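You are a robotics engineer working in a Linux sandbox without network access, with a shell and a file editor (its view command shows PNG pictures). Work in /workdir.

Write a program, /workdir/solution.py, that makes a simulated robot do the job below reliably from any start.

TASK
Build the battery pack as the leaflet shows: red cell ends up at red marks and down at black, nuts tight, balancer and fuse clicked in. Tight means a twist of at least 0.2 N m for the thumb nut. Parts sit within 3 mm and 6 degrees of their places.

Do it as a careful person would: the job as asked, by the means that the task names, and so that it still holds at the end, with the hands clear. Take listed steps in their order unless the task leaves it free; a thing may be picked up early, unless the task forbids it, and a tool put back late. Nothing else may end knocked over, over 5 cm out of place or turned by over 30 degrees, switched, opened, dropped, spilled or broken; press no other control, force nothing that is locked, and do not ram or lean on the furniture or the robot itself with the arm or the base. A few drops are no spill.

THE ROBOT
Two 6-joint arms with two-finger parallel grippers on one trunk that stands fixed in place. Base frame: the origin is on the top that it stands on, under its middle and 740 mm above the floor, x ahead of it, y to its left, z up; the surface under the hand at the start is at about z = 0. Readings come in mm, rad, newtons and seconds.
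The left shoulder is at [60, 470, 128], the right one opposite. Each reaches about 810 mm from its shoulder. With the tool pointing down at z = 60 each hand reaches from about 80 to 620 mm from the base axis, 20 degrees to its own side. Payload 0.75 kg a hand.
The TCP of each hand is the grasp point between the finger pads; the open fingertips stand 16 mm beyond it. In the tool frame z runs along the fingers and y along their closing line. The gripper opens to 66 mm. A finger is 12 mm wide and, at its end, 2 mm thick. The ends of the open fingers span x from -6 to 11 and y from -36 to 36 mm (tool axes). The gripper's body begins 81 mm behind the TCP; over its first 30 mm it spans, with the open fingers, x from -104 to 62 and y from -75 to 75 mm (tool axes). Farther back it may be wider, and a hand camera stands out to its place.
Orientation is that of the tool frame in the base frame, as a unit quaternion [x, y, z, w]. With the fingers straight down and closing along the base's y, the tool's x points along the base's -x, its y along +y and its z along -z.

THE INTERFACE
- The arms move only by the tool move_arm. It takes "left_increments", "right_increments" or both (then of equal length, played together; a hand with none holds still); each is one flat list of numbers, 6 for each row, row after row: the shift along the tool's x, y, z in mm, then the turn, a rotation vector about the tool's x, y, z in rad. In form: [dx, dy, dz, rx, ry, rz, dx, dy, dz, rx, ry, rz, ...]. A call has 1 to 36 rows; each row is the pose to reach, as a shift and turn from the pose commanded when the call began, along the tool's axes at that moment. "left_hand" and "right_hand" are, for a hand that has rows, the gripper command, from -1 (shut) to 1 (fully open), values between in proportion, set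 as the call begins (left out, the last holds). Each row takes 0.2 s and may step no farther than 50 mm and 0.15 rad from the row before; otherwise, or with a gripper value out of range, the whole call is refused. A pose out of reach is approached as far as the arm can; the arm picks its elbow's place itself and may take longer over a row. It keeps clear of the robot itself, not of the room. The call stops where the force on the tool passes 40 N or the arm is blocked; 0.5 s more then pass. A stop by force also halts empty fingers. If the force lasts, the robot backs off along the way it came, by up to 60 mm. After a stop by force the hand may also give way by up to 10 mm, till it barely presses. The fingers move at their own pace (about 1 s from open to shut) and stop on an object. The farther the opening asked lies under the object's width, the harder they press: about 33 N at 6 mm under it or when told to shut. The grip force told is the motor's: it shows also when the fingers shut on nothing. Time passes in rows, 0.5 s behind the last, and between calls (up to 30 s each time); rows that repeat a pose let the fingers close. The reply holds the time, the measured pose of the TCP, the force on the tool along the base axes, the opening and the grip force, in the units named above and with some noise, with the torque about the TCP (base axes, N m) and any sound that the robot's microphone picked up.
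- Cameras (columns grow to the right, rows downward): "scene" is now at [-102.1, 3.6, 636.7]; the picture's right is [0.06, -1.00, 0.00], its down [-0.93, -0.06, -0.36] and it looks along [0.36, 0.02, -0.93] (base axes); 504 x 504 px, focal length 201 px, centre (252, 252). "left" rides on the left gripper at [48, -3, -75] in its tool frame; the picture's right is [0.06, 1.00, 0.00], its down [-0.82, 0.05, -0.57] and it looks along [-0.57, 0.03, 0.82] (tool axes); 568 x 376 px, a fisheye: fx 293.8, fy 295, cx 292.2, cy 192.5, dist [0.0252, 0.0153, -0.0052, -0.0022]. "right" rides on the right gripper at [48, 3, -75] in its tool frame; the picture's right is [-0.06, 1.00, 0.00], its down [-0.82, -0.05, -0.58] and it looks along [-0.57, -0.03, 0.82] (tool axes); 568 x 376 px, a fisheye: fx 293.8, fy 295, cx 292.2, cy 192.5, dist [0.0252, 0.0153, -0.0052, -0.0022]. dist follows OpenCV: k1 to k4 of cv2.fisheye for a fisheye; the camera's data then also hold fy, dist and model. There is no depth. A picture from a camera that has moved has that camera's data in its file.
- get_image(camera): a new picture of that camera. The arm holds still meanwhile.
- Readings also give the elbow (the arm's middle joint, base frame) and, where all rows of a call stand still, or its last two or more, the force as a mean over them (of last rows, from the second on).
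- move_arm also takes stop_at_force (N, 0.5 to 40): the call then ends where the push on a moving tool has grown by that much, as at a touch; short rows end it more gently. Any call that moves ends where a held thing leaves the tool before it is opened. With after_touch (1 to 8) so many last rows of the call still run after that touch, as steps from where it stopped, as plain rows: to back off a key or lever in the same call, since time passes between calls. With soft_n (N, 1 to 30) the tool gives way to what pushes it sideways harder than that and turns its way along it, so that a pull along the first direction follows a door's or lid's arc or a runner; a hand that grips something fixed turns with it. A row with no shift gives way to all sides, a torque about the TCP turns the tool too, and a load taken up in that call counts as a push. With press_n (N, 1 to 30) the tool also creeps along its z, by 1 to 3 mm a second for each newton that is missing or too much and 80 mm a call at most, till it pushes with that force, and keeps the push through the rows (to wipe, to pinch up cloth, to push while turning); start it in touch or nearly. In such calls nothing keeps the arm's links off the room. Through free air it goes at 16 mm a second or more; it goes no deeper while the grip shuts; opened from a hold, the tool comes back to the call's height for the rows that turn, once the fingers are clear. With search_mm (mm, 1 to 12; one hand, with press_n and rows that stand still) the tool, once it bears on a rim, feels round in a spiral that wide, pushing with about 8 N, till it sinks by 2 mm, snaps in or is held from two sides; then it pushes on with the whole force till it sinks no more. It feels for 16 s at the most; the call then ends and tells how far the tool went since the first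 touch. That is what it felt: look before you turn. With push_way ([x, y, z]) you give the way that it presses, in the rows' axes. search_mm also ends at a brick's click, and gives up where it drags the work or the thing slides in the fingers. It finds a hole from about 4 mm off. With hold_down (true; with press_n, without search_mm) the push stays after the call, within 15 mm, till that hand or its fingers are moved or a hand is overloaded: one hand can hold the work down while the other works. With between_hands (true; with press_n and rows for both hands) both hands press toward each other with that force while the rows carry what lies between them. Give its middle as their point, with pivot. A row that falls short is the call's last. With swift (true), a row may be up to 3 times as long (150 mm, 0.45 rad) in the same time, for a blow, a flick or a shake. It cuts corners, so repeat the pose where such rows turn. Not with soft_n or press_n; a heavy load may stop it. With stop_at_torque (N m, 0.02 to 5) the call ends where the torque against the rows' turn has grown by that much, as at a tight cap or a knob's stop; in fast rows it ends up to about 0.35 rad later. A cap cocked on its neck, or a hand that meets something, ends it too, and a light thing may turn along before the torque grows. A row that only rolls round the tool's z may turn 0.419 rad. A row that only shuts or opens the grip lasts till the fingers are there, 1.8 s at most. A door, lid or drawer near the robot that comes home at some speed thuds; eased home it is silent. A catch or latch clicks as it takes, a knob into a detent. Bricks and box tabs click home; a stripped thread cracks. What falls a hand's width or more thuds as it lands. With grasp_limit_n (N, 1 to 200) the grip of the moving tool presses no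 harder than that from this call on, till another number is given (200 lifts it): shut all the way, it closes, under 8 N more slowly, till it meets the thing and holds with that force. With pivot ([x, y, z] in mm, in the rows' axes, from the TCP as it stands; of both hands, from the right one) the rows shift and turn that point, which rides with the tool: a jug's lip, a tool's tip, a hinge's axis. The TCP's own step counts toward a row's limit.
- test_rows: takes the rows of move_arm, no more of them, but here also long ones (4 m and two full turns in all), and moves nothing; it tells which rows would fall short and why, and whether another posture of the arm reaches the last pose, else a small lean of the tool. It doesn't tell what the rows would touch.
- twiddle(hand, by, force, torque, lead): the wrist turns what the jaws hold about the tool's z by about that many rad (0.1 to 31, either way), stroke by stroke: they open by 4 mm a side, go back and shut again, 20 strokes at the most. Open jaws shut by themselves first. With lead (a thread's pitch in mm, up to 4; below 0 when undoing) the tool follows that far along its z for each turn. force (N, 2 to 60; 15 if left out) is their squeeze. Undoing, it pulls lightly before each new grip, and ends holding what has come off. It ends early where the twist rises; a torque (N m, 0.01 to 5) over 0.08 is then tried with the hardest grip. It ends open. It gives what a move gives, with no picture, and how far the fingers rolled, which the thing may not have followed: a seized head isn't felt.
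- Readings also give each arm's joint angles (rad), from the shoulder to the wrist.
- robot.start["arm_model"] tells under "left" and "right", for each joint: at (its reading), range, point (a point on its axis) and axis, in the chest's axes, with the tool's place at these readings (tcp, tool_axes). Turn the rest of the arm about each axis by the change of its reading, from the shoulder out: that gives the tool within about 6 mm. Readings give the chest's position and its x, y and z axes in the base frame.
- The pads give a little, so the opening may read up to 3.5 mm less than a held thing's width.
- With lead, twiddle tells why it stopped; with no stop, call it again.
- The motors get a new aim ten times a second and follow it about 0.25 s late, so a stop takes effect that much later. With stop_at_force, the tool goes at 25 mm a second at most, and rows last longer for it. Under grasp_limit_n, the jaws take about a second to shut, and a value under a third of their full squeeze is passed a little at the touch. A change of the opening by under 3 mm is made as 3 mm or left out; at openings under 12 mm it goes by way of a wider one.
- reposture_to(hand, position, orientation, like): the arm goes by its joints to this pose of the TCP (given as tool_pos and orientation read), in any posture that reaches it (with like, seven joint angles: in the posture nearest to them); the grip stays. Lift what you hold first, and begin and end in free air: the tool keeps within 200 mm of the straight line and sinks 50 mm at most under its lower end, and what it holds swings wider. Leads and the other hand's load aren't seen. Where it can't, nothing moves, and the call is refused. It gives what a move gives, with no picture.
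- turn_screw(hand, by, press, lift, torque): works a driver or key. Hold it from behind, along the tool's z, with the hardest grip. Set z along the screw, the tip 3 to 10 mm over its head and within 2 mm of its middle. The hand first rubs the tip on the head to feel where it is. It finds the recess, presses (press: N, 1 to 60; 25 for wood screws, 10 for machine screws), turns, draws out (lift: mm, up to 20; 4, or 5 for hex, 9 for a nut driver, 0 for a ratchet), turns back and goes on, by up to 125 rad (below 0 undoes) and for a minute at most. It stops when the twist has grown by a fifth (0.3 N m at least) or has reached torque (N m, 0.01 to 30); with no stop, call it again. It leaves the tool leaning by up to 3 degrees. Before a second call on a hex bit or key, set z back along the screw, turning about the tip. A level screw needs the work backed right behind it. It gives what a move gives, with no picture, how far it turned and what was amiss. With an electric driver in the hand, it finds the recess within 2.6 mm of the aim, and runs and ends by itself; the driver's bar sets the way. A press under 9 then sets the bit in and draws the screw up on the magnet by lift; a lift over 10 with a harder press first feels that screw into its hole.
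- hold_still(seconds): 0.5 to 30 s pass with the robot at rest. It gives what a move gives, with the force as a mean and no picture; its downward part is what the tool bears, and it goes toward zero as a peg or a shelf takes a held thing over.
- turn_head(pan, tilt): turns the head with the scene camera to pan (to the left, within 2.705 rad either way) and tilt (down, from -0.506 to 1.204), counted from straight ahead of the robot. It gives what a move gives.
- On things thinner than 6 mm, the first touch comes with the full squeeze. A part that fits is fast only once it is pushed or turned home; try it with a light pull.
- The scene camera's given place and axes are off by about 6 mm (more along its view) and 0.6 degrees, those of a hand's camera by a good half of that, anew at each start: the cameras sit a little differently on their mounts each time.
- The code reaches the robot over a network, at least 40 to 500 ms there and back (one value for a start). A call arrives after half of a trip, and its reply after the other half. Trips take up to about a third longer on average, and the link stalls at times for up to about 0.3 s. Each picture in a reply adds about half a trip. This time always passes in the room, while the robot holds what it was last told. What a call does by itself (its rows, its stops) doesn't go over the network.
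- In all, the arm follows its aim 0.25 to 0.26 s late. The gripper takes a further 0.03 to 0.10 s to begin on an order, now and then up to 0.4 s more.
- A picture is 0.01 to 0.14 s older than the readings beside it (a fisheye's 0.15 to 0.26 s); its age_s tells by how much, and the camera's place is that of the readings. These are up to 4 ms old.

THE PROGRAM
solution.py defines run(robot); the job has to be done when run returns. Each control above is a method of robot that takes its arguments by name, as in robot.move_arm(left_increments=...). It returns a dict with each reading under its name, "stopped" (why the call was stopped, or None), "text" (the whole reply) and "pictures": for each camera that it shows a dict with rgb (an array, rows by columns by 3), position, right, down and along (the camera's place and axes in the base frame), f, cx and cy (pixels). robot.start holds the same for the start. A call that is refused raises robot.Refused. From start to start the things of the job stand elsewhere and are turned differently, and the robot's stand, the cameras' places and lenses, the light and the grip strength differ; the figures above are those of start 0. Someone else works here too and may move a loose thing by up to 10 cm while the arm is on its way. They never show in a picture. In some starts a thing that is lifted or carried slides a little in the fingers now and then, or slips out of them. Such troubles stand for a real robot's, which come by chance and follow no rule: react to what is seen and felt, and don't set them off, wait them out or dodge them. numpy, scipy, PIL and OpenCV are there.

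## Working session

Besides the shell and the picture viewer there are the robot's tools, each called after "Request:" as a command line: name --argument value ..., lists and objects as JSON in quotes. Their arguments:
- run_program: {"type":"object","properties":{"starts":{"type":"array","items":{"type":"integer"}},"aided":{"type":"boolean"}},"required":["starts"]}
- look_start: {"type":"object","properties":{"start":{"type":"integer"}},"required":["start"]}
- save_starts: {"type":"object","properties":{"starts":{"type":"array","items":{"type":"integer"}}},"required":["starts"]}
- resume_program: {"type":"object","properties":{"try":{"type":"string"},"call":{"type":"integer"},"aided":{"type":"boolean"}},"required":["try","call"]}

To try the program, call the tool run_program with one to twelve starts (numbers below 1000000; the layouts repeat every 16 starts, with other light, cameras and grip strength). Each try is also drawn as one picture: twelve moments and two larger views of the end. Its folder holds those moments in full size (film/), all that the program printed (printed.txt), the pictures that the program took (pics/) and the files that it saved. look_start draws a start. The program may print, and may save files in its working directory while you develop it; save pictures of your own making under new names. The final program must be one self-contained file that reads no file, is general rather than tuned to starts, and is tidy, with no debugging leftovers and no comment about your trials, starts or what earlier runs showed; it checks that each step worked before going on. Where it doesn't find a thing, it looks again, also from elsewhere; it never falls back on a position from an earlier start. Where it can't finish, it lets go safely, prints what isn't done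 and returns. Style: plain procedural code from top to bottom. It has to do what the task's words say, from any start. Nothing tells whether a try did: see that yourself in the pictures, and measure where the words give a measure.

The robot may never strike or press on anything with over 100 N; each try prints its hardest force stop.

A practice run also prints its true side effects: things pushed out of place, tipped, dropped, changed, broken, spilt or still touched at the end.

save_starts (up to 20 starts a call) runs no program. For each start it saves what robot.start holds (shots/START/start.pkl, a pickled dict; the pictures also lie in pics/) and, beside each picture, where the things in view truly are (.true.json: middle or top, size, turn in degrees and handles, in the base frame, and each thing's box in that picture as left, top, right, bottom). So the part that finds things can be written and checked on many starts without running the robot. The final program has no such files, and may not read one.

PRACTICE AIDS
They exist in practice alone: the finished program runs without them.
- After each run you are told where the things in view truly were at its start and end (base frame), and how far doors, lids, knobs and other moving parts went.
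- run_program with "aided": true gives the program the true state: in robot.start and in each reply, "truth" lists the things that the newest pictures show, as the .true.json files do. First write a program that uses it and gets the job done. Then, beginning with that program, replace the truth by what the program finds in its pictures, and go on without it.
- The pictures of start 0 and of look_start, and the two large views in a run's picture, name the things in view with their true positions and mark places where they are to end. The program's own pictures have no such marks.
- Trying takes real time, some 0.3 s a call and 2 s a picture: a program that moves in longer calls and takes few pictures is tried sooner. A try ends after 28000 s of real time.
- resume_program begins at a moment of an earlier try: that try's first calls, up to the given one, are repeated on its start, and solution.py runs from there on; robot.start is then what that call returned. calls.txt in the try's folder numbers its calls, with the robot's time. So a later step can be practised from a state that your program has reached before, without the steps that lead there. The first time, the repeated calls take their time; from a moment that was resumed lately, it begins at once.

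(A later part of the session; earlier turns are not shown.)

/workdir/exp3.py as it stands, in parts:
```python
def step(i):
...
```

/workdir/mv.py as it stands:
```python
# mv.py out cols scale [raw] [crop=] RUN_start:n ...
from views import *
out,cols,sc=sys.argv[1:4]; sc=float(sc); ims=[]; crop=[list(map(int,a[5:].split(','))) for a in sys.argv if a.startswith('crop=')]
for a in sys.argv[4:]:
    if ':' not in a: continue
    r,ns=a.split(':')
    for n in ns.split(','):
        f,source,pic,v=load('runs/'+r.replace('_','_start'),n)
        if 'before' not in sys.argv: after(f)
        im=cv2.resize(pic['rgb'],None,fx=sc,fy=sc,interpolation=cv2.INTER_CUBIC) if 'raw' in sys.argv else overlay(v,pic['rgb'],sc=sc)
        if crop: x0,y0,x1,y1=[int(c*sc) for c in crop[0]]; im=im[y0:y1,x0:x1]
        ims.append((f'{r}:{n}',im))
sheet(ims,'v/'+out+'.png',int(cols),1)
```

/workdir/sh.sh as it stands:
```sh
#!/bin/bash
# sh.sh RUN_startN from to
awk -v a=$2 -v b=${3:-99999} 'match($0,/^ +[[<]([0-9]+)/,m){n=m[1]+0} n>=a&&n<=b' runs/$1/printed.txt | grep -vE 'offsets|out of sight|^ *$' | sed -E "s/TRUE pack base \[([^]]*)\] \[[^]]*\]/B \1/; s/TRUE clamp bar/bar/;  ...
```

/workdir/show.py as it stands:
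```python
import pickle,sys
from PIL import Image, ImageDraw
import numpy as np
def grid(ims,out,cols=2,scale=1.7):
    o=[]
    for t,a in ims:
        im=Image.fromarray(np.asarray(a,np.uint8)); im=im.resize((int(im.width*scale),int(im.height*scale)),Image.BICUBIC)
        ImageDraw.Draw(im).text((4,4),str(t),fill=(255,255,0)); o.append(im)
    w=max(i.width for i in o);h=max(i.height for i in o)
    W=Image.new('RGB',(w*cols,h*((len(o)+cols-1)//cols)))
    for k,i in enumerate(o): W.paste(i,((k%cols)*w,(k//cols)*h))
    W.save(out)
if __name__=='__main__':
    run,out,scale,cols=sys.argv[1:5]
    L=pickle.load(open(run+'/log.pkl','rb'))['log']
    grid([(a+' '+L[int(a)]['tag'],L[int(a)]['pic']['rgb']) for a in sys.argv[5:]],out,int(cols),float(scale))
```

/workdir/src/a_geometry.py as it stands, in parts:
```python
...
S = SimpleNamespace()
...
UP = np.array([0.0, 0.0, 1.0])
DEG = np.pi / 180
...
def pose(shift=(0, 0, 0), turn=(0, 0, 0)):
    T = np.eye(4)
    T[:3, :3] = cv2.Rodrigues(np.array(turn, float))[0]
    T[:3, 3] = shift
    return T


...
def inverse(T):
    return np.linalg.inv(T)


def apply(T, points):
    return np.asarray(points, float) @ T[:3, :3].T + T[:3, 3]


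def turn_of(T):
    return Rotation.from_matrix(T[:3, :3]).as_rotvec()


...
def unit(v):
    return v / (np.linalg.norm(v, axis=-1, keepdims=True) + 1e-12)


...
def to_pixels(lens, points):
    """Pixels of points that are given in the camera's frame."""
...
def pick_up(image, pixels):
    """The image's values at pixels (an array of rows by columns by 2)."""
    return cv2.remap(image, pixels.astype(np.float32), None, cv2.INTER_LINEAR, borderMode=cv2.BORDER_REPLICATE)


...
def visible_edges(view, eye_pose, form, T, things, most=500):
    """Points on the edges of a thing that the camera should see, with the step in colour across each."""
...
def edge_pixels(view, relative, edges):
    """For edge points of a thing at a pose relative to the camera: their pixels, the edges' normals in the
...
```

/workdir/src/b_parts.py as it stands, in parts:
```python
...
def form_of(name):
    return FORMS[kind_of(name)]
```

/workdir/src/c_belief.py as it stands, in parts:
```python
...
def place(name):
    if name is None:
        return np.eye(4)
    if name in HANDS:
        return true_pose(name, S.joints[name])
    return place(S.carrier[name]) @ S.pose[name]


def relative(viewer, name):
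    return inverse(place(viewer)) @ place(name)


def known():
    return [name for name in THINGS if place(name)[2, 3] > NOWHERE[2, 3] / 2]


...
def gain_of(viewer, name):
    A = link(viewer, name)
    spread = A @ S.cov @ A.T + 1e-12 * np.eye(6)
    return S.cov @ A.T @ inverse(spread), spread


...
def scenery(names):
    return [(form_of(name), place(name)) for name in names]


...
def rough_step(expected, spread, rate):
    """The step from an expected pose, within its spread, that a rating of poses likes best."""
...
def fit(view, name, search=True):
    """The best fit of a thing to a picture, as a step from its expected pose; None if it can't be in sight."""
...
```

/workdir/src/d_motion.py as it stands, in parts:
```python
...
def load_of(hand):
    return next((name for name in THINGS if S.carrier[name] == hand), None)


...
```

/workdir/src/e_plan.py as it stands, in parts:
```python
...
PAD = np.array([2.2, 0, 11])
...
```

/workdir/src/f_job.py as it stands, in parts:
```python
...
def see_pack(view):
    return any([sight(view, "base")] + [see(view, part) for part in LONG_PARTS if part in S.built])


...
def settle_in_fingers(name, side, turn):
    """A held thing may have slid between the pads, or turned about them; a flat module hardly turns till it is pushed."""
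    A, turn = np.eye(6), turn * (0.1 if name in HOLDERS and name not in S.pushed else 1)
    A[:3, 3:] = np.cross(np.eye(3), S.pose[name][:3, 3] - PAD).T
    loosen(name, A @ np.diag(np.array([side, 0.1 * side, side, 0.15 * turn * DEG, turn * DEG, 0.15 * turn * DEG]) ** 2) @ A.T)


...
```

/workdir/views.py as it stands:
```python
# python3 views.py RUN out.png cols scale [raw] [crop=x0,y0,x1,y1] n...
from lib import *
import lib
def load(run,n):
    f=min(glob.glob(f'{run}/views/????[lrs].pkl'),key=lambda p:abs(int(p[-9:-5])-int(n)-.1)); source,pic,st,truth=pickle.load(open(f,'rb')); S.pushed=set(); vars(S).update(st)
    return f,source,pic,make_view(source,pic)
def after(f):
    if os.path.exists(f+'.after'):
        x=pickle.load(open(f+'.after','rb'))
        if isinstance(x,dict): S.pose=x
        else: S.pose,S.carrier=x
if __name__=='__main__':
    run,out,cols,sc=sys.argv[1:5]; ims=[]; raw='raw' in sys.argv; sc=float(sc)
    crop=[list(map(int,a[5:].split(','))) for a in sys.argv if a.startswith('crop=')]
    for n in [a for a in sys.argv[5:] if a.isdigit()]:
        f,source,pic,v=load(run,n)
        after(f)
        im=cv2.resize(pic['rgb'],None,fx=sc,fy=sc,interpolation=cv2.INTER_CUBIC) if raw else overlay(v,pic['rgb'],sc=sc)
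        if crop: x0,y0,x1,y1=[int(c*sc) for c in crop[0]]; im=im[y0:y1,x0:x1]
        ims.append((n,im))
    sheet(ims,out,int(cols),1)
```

View /workdir/v/out.png

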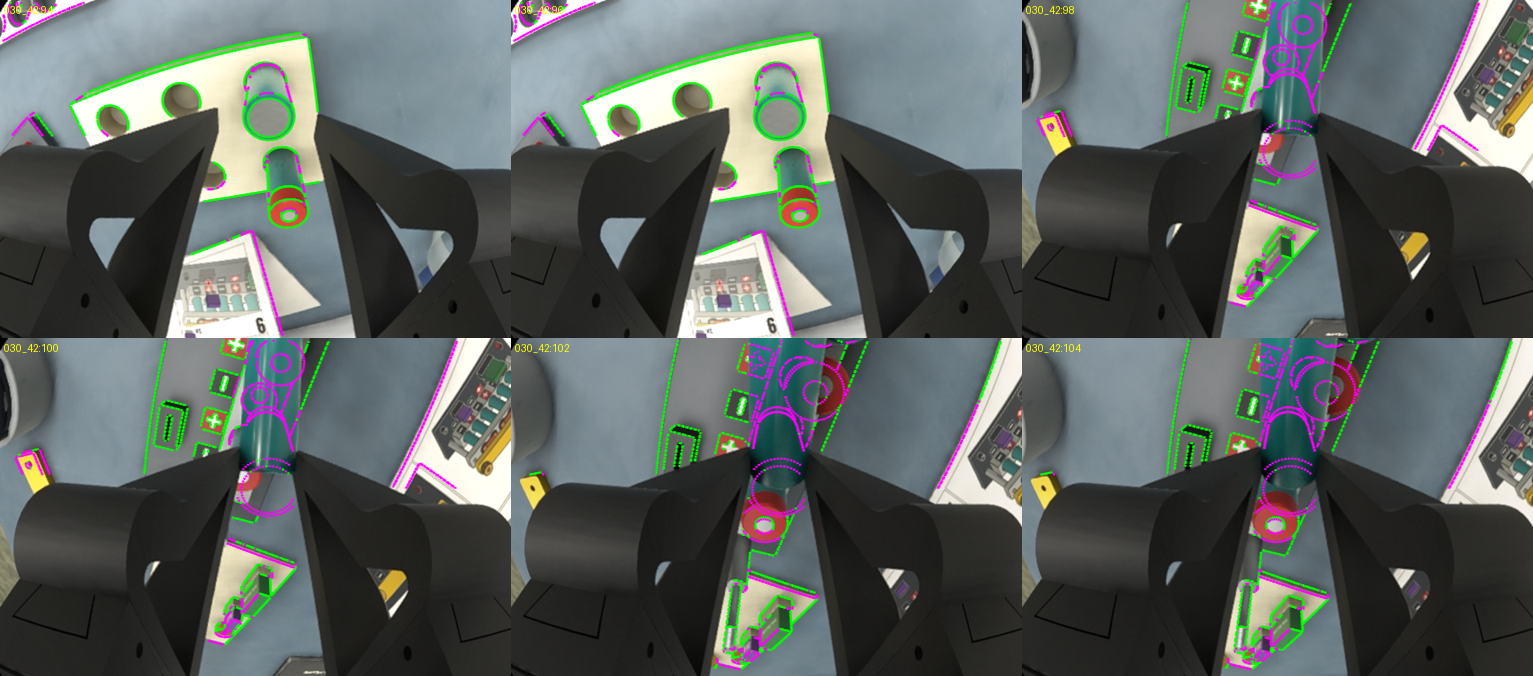

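```bash
cd /workdir; export OMP_NUM_THREADS=1; cat t28.py; ls runs | cut -c1-3 | uniq -c | tail -8; for r in 028 029 030; do python3 t28.py $r 2>&1 | cut -c1-200 | tail -40; done
```

```text
import sys,glob,pickle,numpy as np,os
from scipy.spatial.transform import Rotation as R
np.set_printoptions(precision=1,suppress=True,linewidth=200)
PAD=np.array([2.2,0,11])
for run in sorted(glob.glob(f'runs/{sys.argv[1]}_*')):
    for f in sorted(glob.glob(run+'/views/*.pkl')):
        if not os.path.exists(f+'.after'): continue
        src,pic,st,truth=pickle.load(open(f,'rb')); pose,car=pickle.load(open(f+'.after','rb'))
        for n,c in st['carrier'].items():
            if c in('left','right') and 'camera' not in n and car[n]==c:
                D=pose[n]@np.linalg.inv(st['pose'][n]); sh=D[:3,:3]@PAD+D[:3,3]-PAD; rv=np.degrees(R.from_matrix(D[:3,:3]).as_rotvec())
                if np.linalg.norm(sh)>2 or np.linalg.norm(rv)>3: print(run[5:],os.path.basename(f)[:5],n,'gap',st['gap'][c],'shift',sh,'turn',rv)
      1 023
     12 024
      1 025
     12 026
      4 027
     12 028
      1 029
     12 030
028_start29 0144r cell 6 gap 20.0 shift [ 1.3 -0.  -2.7] turn [ 0.7 -1.1  0. ]
028_start29 0606r balancer gap 12.9 shift [-0.1 -0.  -1.9] turn [ 0.3  6.7 -0.1]
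028_start29 0621r balancer gap 12.9 shift [ 0.1 -0.  -0.8] turn [-0.2  5.2 -0.5]
028_start29 0624r balancer gap 13.0 shift [-0.7 -0.1  1.1] turn [  0.1 -14.9  -0.6]
028_start29 0632r balancer gap 12.9 shift [ 0.3 -0.1 -0. ] turn [0.1 3.5 0.8]
028_start29 0645r fuse gap 10.9 shift [-0.6 -0.1  0.9] turn [ 0.1  3.1 -0. ]
028_start29 0657r fuse gap 10.9 shift [ 1.5  0.2 -2.9] turn [ 0.   2.1 -0.3]
028_start31 0097l cell 4 gap 20.1 shift [ 1.5 -0.2 -0.3] turn [0.1 6.6 0. ]
028_start31 0106l cell 4 gap 20.1 shift [ 1.9  0.  14.2] turn [ 0.7  3.6 -0.3]
028_start31 0308r bar gap 31.6 shift [-0.9 -0.1  3.1] turn [-0.2 -0.3 -0.1]
028_start31 0601r balancer gap 42.8 shift [ 0.5 -0.   0.4] turn [-0.4  3.   0.4]
028_start31 0611r balancer gap 42.8 shift [-0.6  0.  -0.5] turn [0.1 4.1 0. ]
028_start31 0624r fuse gap 27.9 shift [-0.5 -0.2  1.6] turn [-0.1  7.   0.1]
028_start31 0666r fuse gap 27.9 shift [-0.1 -0.   3.5] turn [-0.1  0.5 -0. ]
028_start31 0688r fuse gap 27.9 shift [ 0.5 -0.  -2.4] turn [0.1 7.4 0.5]
028_start32 0618r balancer gap 12.9 shift [-0.2 -0.1  0.3] turn [ 0.6 -3.5 -0.6]
028_start32 0645r fuse gap 10.8 shift [0.1 0.  2. ] turn [-0.   3.6 -0.1]
028_start32 0656r fuse gap 10.8 shift [ 1.   0.2 -1.1] turn [0.4 3.2 0.5]
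028_start33 0577r fuse gap 11.0 shift [ 1.1  0.3 -2.9] turn [ 0.2 -0.9  0.5]
028_start34 0570r balancer gap 12.9 shift [ 1.2 -0.   4.2] turn [-0.   2.   0.1]
028_start34 0583r balancer gap 12.9 shift [ 0.5  0.  -0.5] turn [-0.3  3.6  0.1]
028_start36 0137r cell 6 gap 20.0 shift [-1.8 -0.1  3.7] turn [ 0.3  1.6 -0. ]
028_start36 0545r balancer gap 12.7 shift [ 0.7  0.  -1. ] turn [ 0.3  3.1 -0.4]
028_start36 0558r fuse gap 10.9 shift [-1.4  0.2  2.3] turn [-0.   4.4 -0.8]
028_start37 0606r fuse gap 10.9 shift [-0.4 -0.1  2.3] turn [-0.4 -1.2  0. ]
028_start37 0608r fuse gap 10.9 shift [ 0.9  0.  -2.8] turn [-0.1 -0.4  0.6]
028_start38 0559r balancer gap 12.8 shift [ 1.  -0.   0.1] turn [-0.1  6.1 -0.1]
030_start40 0017l cell 1 gap 20.2 shift [-0.9 -3.5 -0. ] turn [-2.8  0.3  0.1]
030_start40 0041l cell 5 gap 19.9 shift [-1.  -3.3  0.1] turn [-1.7  0.1 -0. ]
030_start40 0064l cell 2 gap 19.9 shift [-0.4 -3.1  0. ] turn [-1.8  0.3  0.6]
030_start40 0085l cell 4 gap 19.9 shift [-1.7 -1.2  2.5] turn [ 0.9  2.4 -0.1]
030_start40 0087l cell 4 gap 19.9 shift [-2.2 -0.5  3.3] turn [-0.6  1.9 -0. ]
030_start40 0106l cell 3 gap 19.9 shift [-1.9 -1.9  1.4] turn [-0.1  1.9  0.1]
030_start40 0108l cell 3 gap 19.9 shift [ 1.5 -1.4 -1.9] turn [-1.4 -0.8  0.8]
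030_start40 0112l cell 3 gap 19.9 shift [ 0.6  0.  -1.4] turn [ 0.8  3.8 -0.1]
030_start40 0132l cell 3 gap 19.9 shift [-0.4  0.1 -0.3] turn [ 0.2  3.8 -0.1]
030_start40 0146l cell 6 gap 19.9 shift [-0.6 -3.2  0.2] turn [-2.1  0.1  0.1]
030_start41 0568r balancer gap 13.0 shift [-0.5  0.  -0.2] turn [ 0.2 -5.5  0.1]
030_start41 0609r fuse gap 27.8 shift [-0.7  0.   1.8] turn [ 0.3 10.2 -0.3]
030_start43 0178l frame gap 31.7 shift [ 0.2  0.1 -1.8] turn [ 1.4 -3.8  3. ]
030_start44 0134r cell 6 gap 19.8 shift [-1.9 -0.   4.3] turn [-0.4  1.4  0. ]
030_start44 0305l nut 1 gap 24.6 shift [ 0.  -0.1  1. ] turn [-0.5 -3.5  0. ]
030_start44 0553r balancer gap 42.8 shift [ 0.4 -0.1 -0.2] turn [-0.2  3.9  0. ]
030_start44 0577r fuse gap 10.8 shift [ 0.9  0.3 -2.6] turn [-0.2 -0.1 -0. ]
030_start44 0582r fuse gap 10.8 shift [-0.6  0.2  2.1] turn [ 0.6 -4.5 -0.8]
030_start46 0545r balancer gap 42.7 shift [-0.9 -0.   1.2] turn [0.2 6.  0.1]
030_start47 0555r balancer gap 42.8 shift [-0.8 -0.1 -0. ] turn [ 0.2  3.1 -0. ]
030_start47 0578r fuse gap 27.9 shift [-2.5 -0.2  3.7] turn [ 0.4  5.8 -0.3]
030_start48 0538r fuse gap 10.8 shift [-0.7  0.1  3. ] turn [ 0.3 -0.8 -1.2]
030_start49 0330l nut 2 gap 24.5 shift [-1.3  0.1  2.7] turn [ 0.2  0.8 -0. ]
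030_start50 0336l nut 1 gap 24.3 shift [-1.3  0.1  2.7] turn [ 0.4  1.1 -0. ]
030_start50 0583r balancer gap 12.9 shift [ 0.1  0.1 -0.7] turn [ 0.1  4.6 -0.9]
030_start51 0682r balancer gap 13.1 shift [-0.5 -0.  -0.7] turn [ 0.3  6.  -0.2]
030_start51 0694r fuse gap 10.9 shift [-0.4 -0.   2.3] turn [-0.3  0.  -0. ]
```

```bash
cd /workdir; cat > t35.py <<'EOF'
# shares of held parts in look_at_work
import sys,glob,pickle,re,collections,numpy as np
res=collections.defaultdict(list)
for run in sorted(sum([glob.glob(f'runs/{r}_*') for r in sys.argv[1:]],[])):
    lines=open(run+'/printed.txt',errors='ignore').read().split('\n')
    by=collections.defaultdict(list)
    for l in lines:
        m=re.match(r' +<(\d+)> ([a-z ]+?\d?): (\d\.\d\d|out of sight) ?(NOT SEEN)?',l)
        if m: by[int(m[1]),m[2]].append((0 if m[3][0]=='o' else float(m[3]),bool(m[4])))
    for f in sorted(glob.glob(run+'/views/*.pkl')):
        src,pic,st,truth=pickle.load(open(f,'rb')); n=int(f[-9:-5])
        for name,c in st['carrier'].items():
            if c==src and 'camera' not in name and (n,name) in by:
                s=by[n,name]; res[name.rstrip(' 123456')].append((s[-1][0],run[5:],n,len(s)))
for k,v in res.items():
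    sh=np.array([x[0] for x in v]); print(k,len(v),'pct',np.percentile(sh,[1,5,10,25,50]).round(2),'second tries',sum(x[3]>1 for x in v))
    print('   ',[(x[0],x[1].replace('start',''),x[2]) for x in v if x[0]<0.45 and x[1]!='030_start42'][:30])
EOF
OMP_NUM_THREADS=1 python3 t35.py 028 030
```

```text
cell 546 pct [0.08 0.12 0.16 0.64 0.72] second tries 92
    [(0.39, '028_31', 78), (0.31, '028_31', 80), (0.25, '028_31', 84), (0.4, '028_31', 87), (0.29, '028_31', 89), (0.24, '028_31', 94), (0.42, '028_31', 97), (0.3, '028_31', 99), (0.26, '028_31', 103), (0.41, '030_40', 93), (0.42, '030_43', 144)]
frame 92 pct [0.16 0.67 0.71 0.76 0.81] second tries 4
    [(0.17, '030_43', 160), (0.19, '030_43', 162), (0.16, '030_43', 164), (0.11, '030_43', 175)]
link 207 pct [0.6  0.63 0.68 0.76 0.81] second tries 1
    []
bar 100 pct [0.88 0.9  0.92 0.96 0.97] second tries 0
    []
nut 180 pct [0.54 0.59 0.62 0.72 0.81] second tries 3
    []
balancer 69 pct [0.61 0.63 0.65 0.7  0.81] second tries 0
    []
fuse 75 pct [0.37 0.49 0.52 0.58 0.68] second tries 16
    [(0.38, '028_34', 596), (0.36, '030_47', 569)]
```

```bash
cd /workdir; export OMP_NUM_THREADS=1; W=150 ./sh.sh 030_start43 150 192; python3 mv.py out 3 0.9 030_43:160,162,175 028_31:78,84,106
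```

```text
 <150> frame: 0.99 step [-1.3 -1.2 2. 0.1 0.2 -0.1] 
 [151] l r7 t=305.1 p=[129.1, 279.7, 85.3] F=[0.8, -0.9, 4.8] gap=49.7 
 <152> frame: 0.96 step [-0. 0.9 -0. 0.3 0.1 0. ] 
 [153] l r4 t=307 p=[130.1, 281.4, 45.7] F=[-1.7, -1, 4.2] gap=49.7 
 <154> frame: 0.96 step [ 0.6 0.2 0.3 -0. -0. 0.1] 
 [155] l r2 t=308.5 p=[128.6, 281.4, 44.4] F=[2.5, -0.5, 4.2] gap=49.7 
 [156] l r6 t=310.3 p=[127.3, 280.5, 17.7] F=[-0.2, -1.6, 2.9] gap=49.7 
 [157] l r2 {h: -1.0} t=311.7 p=[127.2, 280.8, 17.2] F=[-2.5, 4, 8.6] gap=31.3 
 [158] l r5 t=313.3 p=[129.2, 281.5, 42.2] F=[-0.5, -1, -9.8] gap=31.3 
 [159] l r21 t=318.2 p=[251.1, 6.3, 155] F=[-6.3, 14.6, -4.4] gap=31.3 
 <160> base: 0.77 step [-3.2 -3.1 -0.6 -0.2 -0.4 -0.3] 
 <160> frame: 0.17 NOT SEEN step [-0. 0. 0. 0. 0. -0.] 
 <160> frame: 0.17 NOT SEEN step [-0. 0. 0. 0. 0. -0.] 
 [161] l r5 t=322 p=[219.5, -3.9, 155.6] F=[10.2, -16.8, 2.4] gap=31.3 
 <162> base: 0.85 step [-0.6 -0.3 -0. -0.1 0.2 0. ] 
 <162> frame: 0.09 NOT SEEN step [ 0. 0. 0. 0. -0. -0.] 
 <162> frame: 0.19 NOT SEEN step [ 0. 0. 0. 0. -0. -0.] 
 [163] l r4 t=325.6 p=[208.9, -8.1, 142.9] F=[12.2, -13.8, 2.1] gap=32.4 
 <164> base: 0.78 step [ 0.4 0.6 -0.4 0.1 0. 0. ] 
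 <164> frame: 0.17 NOT SEEN step [-0. 0. 0. 0. -0. 0.] 
 <164> frame: 0.16 NOT SEEN step [-0. 0. 0. 0. -0. 0.] 
 [165] l r2 t=328.8 p=[206.2, -8.5, 138.6] F=[12.8, -18.7, 3.2] gap=32.8 
 [166] l r2 t=329.8 p=[205.7, -8.1, 137.3] F=[13, -17.6, 2.2] gap=32.8 
 [167] l r2 t=330.7 p=[204.9, -7.5, 137] F=[13.6, -18.7, 1.4] gap=33.1 
 [168] l r2 t=331.7 p=[204.6, -6.5, 137.1] F=[14.3, -19.3, 1.4] gap=33.1 
 [169] l r2 t=332.7 p=[204.5, -6.1, 137.5] F=[6.6, 7.6, -1.1] gap=33.1 
 [170] l r4 t=334.1 p=[204.1, -7, 132.7] F=[7.3, 2.7, 1.3] gap=33.1 
 [171] l r5 t=335.7 p=[203.4, -6.2, 121.3] F=[9.6, -5.4, 5.1] gap=33.5 
 [172] l r4 t=337.1 p=[201.2, -6.6, 113.4] F=[10, -4.9, 5.5] gap=33.8 
 [173] l r5 t=338.7 p=[200.4, -6.5, 101.4] F=[7.9, -5.9, 6.4] gap=34.2 
 [174] l r5 t=340.3 p=[200.9, -7.5, 97.9] F=[7.7, -7, 14.2] gap=33.8 
 <175> base: 0.77 step [ 0.3 0.1 -0.6 0.1 0.1 0.1] 
 <175> frame: 0.11 NOT SEEN step [ 0. 0. 0. 0. 0. -0.] 
 <175> frame: 0.11 NOT SEEN step [ 0. 0. 0. 0. 0. -0.] 
 [176] l r7 t=345 p=[199.3, -6.6, 132.7] F=[6.8, -4.7, -7.8] gap=34.2 
 [177] l r8 t=347.2 p=[228.7, 2.9, 161.5] F=[-5.2, 14.8, -4.6] gap=31.7 
 <178> base: 0.81 step [-0.7 -0.2 1. -0.1 0.2 0.1] 
 <178> frame: 0.75 step [-0.1 -0.3 1.8 -3.8 1.4 -3. ] 
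 [179] l r3 t=350.6 p=[201.8, -8.7, 155.1] F=[-4.1, 16, -4.4] gap=31.7 
 <180> base: 0.81 step [ 0.1 -0.2 -0. -0. 0. 0.1] 
 <180> frame: 0.68 step [-0. -0. -0.1 -0. 0. 0. ] 
 [181] l r3 t=353.3 p=[206.7, -8, 136.6] F=[0.2, -1.8, 2.5] gap=31.7 
 <182> base: 0.81 step [-0.1 0.1 -0.7 0. 0. -0. ] 
 <182> frame: 0.69 step [ 0. -0. -0. 0. -0. 0.] 
 [183] l r2 t=355 p=[205.1, -7.6, 131.5] F=[6, -16.5, 0.6] gap=31.7 
 [184] l r2 t=356 p=[204.6, -6.1, 132.2] F=[1.6, -7.5, -2.1] gap=31.7 
 [185] l r2 t=357 p=[204.4, -7.6, 135.7] F=[1, -1.7, -3.1] gap=31.7 
 [186] l r4 t=358.4 p=[203.9, -8, 131.9] F=[-3.3, 13.1, -3.7] gap=31.7 
 [187] l r4 t=359.8 p=[203.8, -8.2, 131.9] F=[-1.2, 10, -1.9] gap=31.7 
 [188] l r4 t=361.1 p=[205.8, -7.2, 131.3] F=[0.1, 2.1, 1.7] gap=31.7 
 [189] l r5 t=362.8 p=[204, -7.9, 121.2] F=[0.7, -2.1, 6.6] gap=31.7 
 [190] l r5 t=364.4 p=[204.1, -7.9, 109.5] F=[-0.3, -0.3, 6.4] gap=31.7 
 [191] l r4 t=365.8 p=[204, -7.5, 98.2] F=[-0.2, 0.3, 4.5] gap=31.7 
 [192] l r4 t=367.1 p=[204, -7.7, 89.6] F=[-1.6, -0.3, 6.1] gap=31.7 
```

View /workdir/v/out.png

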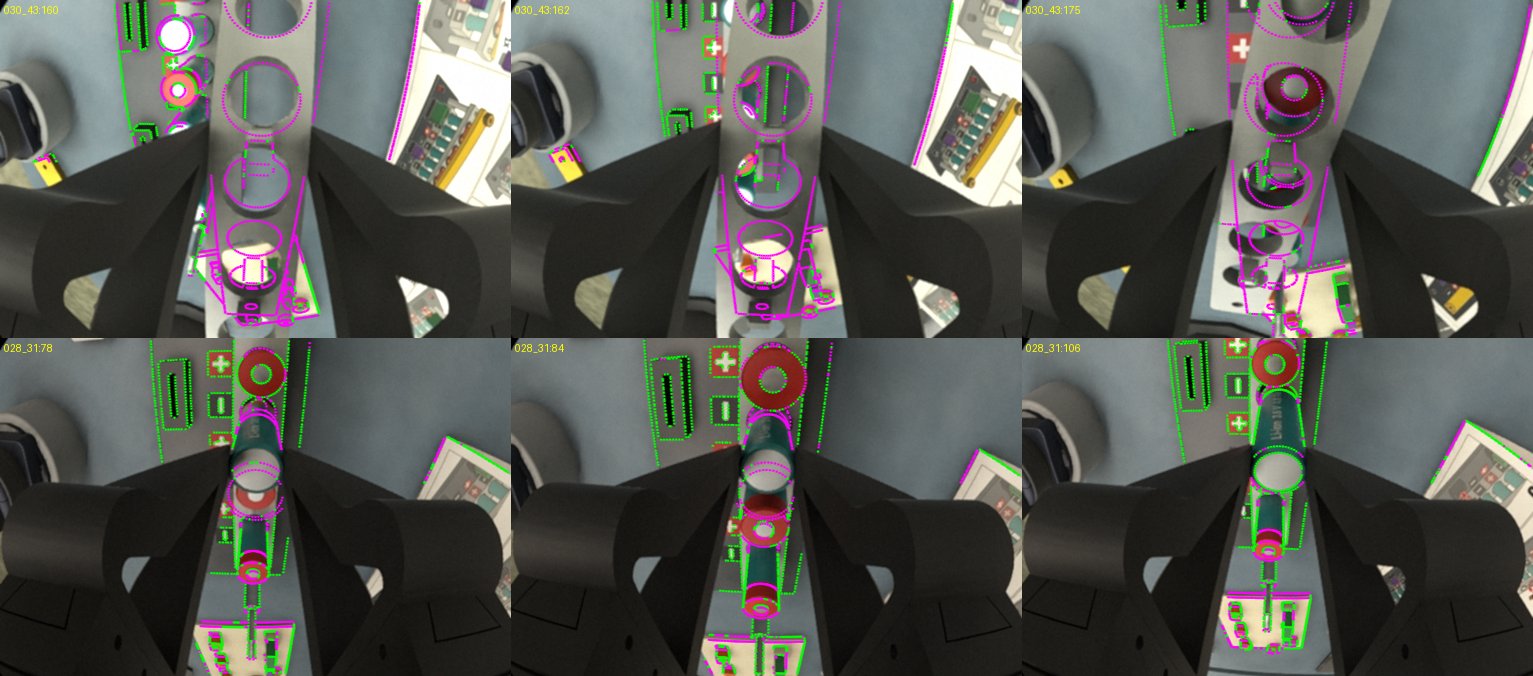

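```bash
cd /workdir; cat lib.py | head -40; cat > t36.py <<'EOF'
# in-hand search on real cases
from views import *
import time
def about(turn,slide): return pose(PAD)@pose(turn=(0,turn,0))@pose(slide-PAD)
def edge_step(view,name,spread):
    camera=view['camera']; expected=relative(camera,name)
    edges,steps=visible_edges(view,place(camera),form_of(name),place(name),scenery(known()),most=100)
    if len(edges)<15: return np.zeros(6)
    normals=edge_pixels(view,expected,edges)[1]; ways=np.float32(unit(steps[:,1]))
    def rate(turns,shifts):
        px=to_pixels(view,np.float32(edges[:,:3]@turns.transpose(0,2,1)+shifts[:,None]))
        change=pick_up(view['image'],px+2.5*normals)-pick_up(view['image'],px-2.5*normals)
        return np.clip(abs((change*ways).sum(2))/25,0,1).mean(1)
    return rough_step(expected,spread,rate)
def trial(run,n,mode):
    f,src,pic,v=load(run,n); name=load_of(src); see_pack(v); held,cov=S.pose[name],S.cov.copy(); out=[]; t=time.time()
    down=-UP@place(src)[:3,:3]*(1,0,1)
    for turn in (0,-12,12,-24,24,-40,40,-60,60,-80,80,-100,100):
        for slide in (0,7,14):
            S.pose[name]=about(turn*DEG,slide*down)@held; S.cov=cov.copy(); settle_in_fingers(name,3,6)
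            if mode=='edge':
                st=edge_step(v,name,gain_of(v['camera'],name)[1]); S.pose[name]=S.pose[name]@pose(st[:3],st[3:]); m=fit(v,name,False)
            else: m=fit(v,name)
            if m:
                T=S.pose[name]@pose(m.step[:3],m.step[3:]); D=T@inverse(held)
                out.append((round(m.share,2),int(m.count),turn,slide,(apply(D,PAD)-PAD).round(1).tolist(),(turn_of(D)/DEG).round(1).tolist()))
    out.sort(key=lambda o:-(o[0]-.4)*o[1]); print(run,n,name,mode,round(time.time()-t,1),'s')
    for o in out[:4]: print('   ',o)
if __name__=='__main__':
  for run,n in (('030_start43',160),('028_start31',78),('030_start42',100),('030_start42',102)):
    for mode in ('tint','edge'): trial('runs/'+run,n,mode)
EOF
OMP_NUM_THREADS=1 python3 t36.py
```

```text
import glob,pickle,sys,time,json,os
for _p in sorted(glob.glob('/workdir/src/[a-y]_*.py')): exec(compile(open(_p).read(),_p,'exec'))
from show import grid as sheet
np.set_printoptions(precision=2,suppress=True,linewidth=200)
def overlay(view,rgb,names=None,sc=2):
    im=cv2.resize(np.uint8(rgb),None,fx=sc,fy=sc,interpolation=cv2.INTER_CUBIC); cam=view['camera']
    for n in names or known():
        e,st=visible_edges(view,place(cam),form_of(n),place(n),scenery(known()))
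        if not len(e): continue
        px,nr,_=edge_pixels(view,relative(cam,n),e); o,w=nearest_edges(view,px,nr,st,2)
        for u,ok in zip(px,(w>.4)&(abs(o)<1)): cv2.circle(im,(int((u[0]+.5)*sc*16-8),int((u[1]+.5)*sc*16-8)),9,(0,255,0) if ok else (255,0,255),-1,cv2.LINE_AA,4)
    return im
runs/030_start43 160 frame tint 23.0 s
    (np.float64(0.61), 475, -12, 0, [1.7, -0.0, -0.4], [-0.4, -29.0, 1.2])
    (np.float64(0.61), 475, -24, 0, [1.7, -0.0, -0.4], [-0.5, -29.0, 1.2])
    (np.float64(0.61), 475, -40, 7, [1.7, -0.0, -0.3], [-0.5, -29.0, 1.2])
    (np.float64(0.61), 474, -40, 0, [1.7, -0.0, -0.3], [-0.5, -29.0, 1.2])
runs/030_start43 160 frame edge 13.3 s
    (np.float64(0.61), 477, -12, 0, [1.7, -0.0, -0.4], [-0.4, -29.0, 1.2])
    (np.float64(0.61), 477, -24, 7, [1.7, -0.0, -0.3], [-0.4, -29.0, 1.2])
    (np.float64(0.61), 476, -24, 14, [1.7, -0.0, -0.4], [-0.4, -29.0, 1.2])
    (np.float64(0.61), 476, -40, 14, [1.7, -0.0, -0.4], [-0.3, -29.0, 1.3])
runs/028_start31 78 cell 4 tint 24.2 s
    (np.float64(0.75), 202, -24, 14, [0.8, -0.1, 15.5], [0.1, 0.9, 0.0])
    (np.float64(0.75), 198, 0, 14, [0.8, -0.1, 15.5], [0.1, 0.9, 0.0])
    (np.float64(0.51), 193, 0, 7, [1.6, 0.2, 8.1], [0.4, 1.9, -0.0])
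    (np.float64(0.62), 82, 80, 14, [7.2, -0.1, 16.3], [1.1, 76.0, -0.9])
runs/028_start31 78 cell 4 edge 8.9 s
    (np.float64(0.75), 202, -12, 14, [0.8, -0.1, 15.6], [0.1, 0.9, 0.2])
    (np.float64(0.75), 201, 0, 7, [0.8, -0.0, 15.6], [0.1, 0.9, 0.7])
    (np.float64(0.75), 197, 0, 14, [0.7, -0.1, 15.6], [0.1, 0.9, -0.0])
    (np.float64(0.76), 185, 12, 7, [0.8, -0.1, 15.6], [0.1, 0.9, 0.0])
runs/030_start42 100 cell 3 tint 17.1 s
    (np.float64(0.68), 112, 40, 14, [13.3, -0.0, 4.4], [-0.3, 59.5, 0.1])
    (np.float64(0.63), 118, 24, 14, [13.2, 0.0, 3.5], [-0.1, 56.7, 0.0])
    (np.float64(0.64), 106, 80, 0, [12.1, -0.2, 8.2], [-0.7, 73.5, 0.6])
    (np.float64(0.65), 101, 80, 14, [12.1, -0.2, 8.2], [-0.8, 73.3, 0.6])
runs/030_start42 100 cell 3 edge 9.0 s
    (np.float64(0.65), 100, 80, 14, [12.0, -0.2, 7.8], [-0.8, 71.2, 0.5])
    (np.float64(0.64), 100, 100, 14, [12.7, -0.2, 8.4], [-0.7, 73.1, 0.6])
    (np.float64(0.74), 70, 40, 7, [13.3, -0.0, 4.8], [0.0, 61.2, 0.6])
    (np.float64(0.74), 70, 40, 14, [13.4, -0.0, 5.0], [-0.5, 61.5, -0.3])
runs/030_start42 102 cell 3 tint 17.6 s
    (np.float64(0.67), 88, 80, 14, [14.8, -0.3, -4.3], [0.6, 100.9, -0.6])
    (np.float64(0.67), 87, 100, 0, [13.6, -0.3, -3.5], [0.6, 102.7, -0.8])
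    (np.float64(0.67), 86, 100, 14, [13.8, -0.3, -3.7], [0.6, 102.4, -0.8])
    (np.float64(0.66), 85, 100, 7, [13.7, -0.3, -3.6], [0.6, 102.5, -0.8])
runs/030_start42 102 cell 3 edge 9.5 s
    (np.float64(0.66), 86, 100, 7, [13.7, -0.3, -3.6], [0.7, 102.7, -0.7])
    (np.float64(0.65), 86, 80, 14, [14.3, -0.3, -4.3], [1.8, 100.9, 0.4])
    (np.float64(0.65), 84, 100, 14, [14.3, -0.3, -4.2], [2.0, 100.9, 0.5])
    (np.float64(0.56), 86, 80, 7, [12.4, -0.4, -4.0], [-0.7, 100.7, -1.6])
```

```bash
cd /workdir; export OMP_NUM_THREADS=1; cat > t37.py <<'EOF'
# truth of the held part around given calls
import sys,pickle,numpy as np
run,a,b,kind=sys.argv[1],int(sys.argv[2]),int(sys.argv[3]),sys.argv[4]
for n,fn,k,out in pickle.load(open(f'runs/{run}/calls.pkl','rb')):
    if a<=n<=b:
        h='left' if 'left_increments' in k else 'right'; p=np.array(out[h+'_tool_pos'])
        ts=[t for t in out.get('truth') or [] if t.get('name')==kind]
        t=min(ts,key=lambda t:np.linalg.norm(np.array(t['centre'])-p)) if ts else None
        print(n,out['time_s'],p,t and (t['centre'],t['foot_top_z'],t['tilt']))
EOF
python3 t37.py 030_start43 156 163 'cell frame'; python3 t37.py 028_start31 73 80 'round cell'; python3 - <<'EOF'
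import json,glob
for k in range(16):
    f=glob.glob(f'/workdir/shots/{k}/pics/*scene*.true.json')
    if not f: continue
    d=json.load(open(f[0])); d=d if isinstance(d,list) else d.get('things',d)
    print(k,[(t['name'],t.get('centre'),t.get('size')) for t in d if t['name'] not in('pack base','round cell','cell frame','clamp bar','cell link','thumb nut','balancer module','fuse') and 'tray' not in t['name'] and 'leaflet' not in t['name']])
EOF
```

```text
156 310.3 [127.3 280.5  17.7] ([123.0, 284.0, 12.0], [0.0, 24.0], 0)
157 311.7 [127.2 280.8  17.2] ([122.0, 284.0, 12.0], [0.0, 24.0], 0)
158 313.3 [129.2 281.5  42.2] ([123.0, 286.0, 37.0], [23.0, 52.0], 1)
159 318.2 [251.1   6.3 155. ] ([247.0, 16.0, 151.0], [84.0, 219.0], 28)
161 322.0 [219.5  -3.9 155.6] ([216.0, 7.0, 152.0], [82.0, 221.0], 29)
163 325.6 [208.9  -8.1 142.9] ([205.0, 1.0, 140.0], [82.0, 198.0], 23)
73 175.0 [259.5 234.4  98.6] ([257.0, 235.0, 40.0], [5.0, 75.0], 180)
74 177.1 [259.8 234.5  69.3] ([257.0, 235.0, 40.0], [5.0, 75.0], 180)
75 178.5 [258.9 235.4  68.1] ([257.0, 235.0, 40.0], [5.0, 75.0], 180)
76 180.3 [258.6 235.8  93.4] ([257.0, 236.0, 49.0], [14.0, 84.0], 180)
77 184.5 [201.   61.  123.3] ([200.0, 63.0, 81.0], [46.0, 116.0], 179)
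79 189.1 [202.4  63.  102.5] ([201.0, 64.0, 60.0], [25.0, 95.0], 180)
0 []
1 []
2 []
3 []
4 []
5 []
6 []
7 []
8 []
9 []
10 []
11 []
12 []
13 []
14 []
15 []
```

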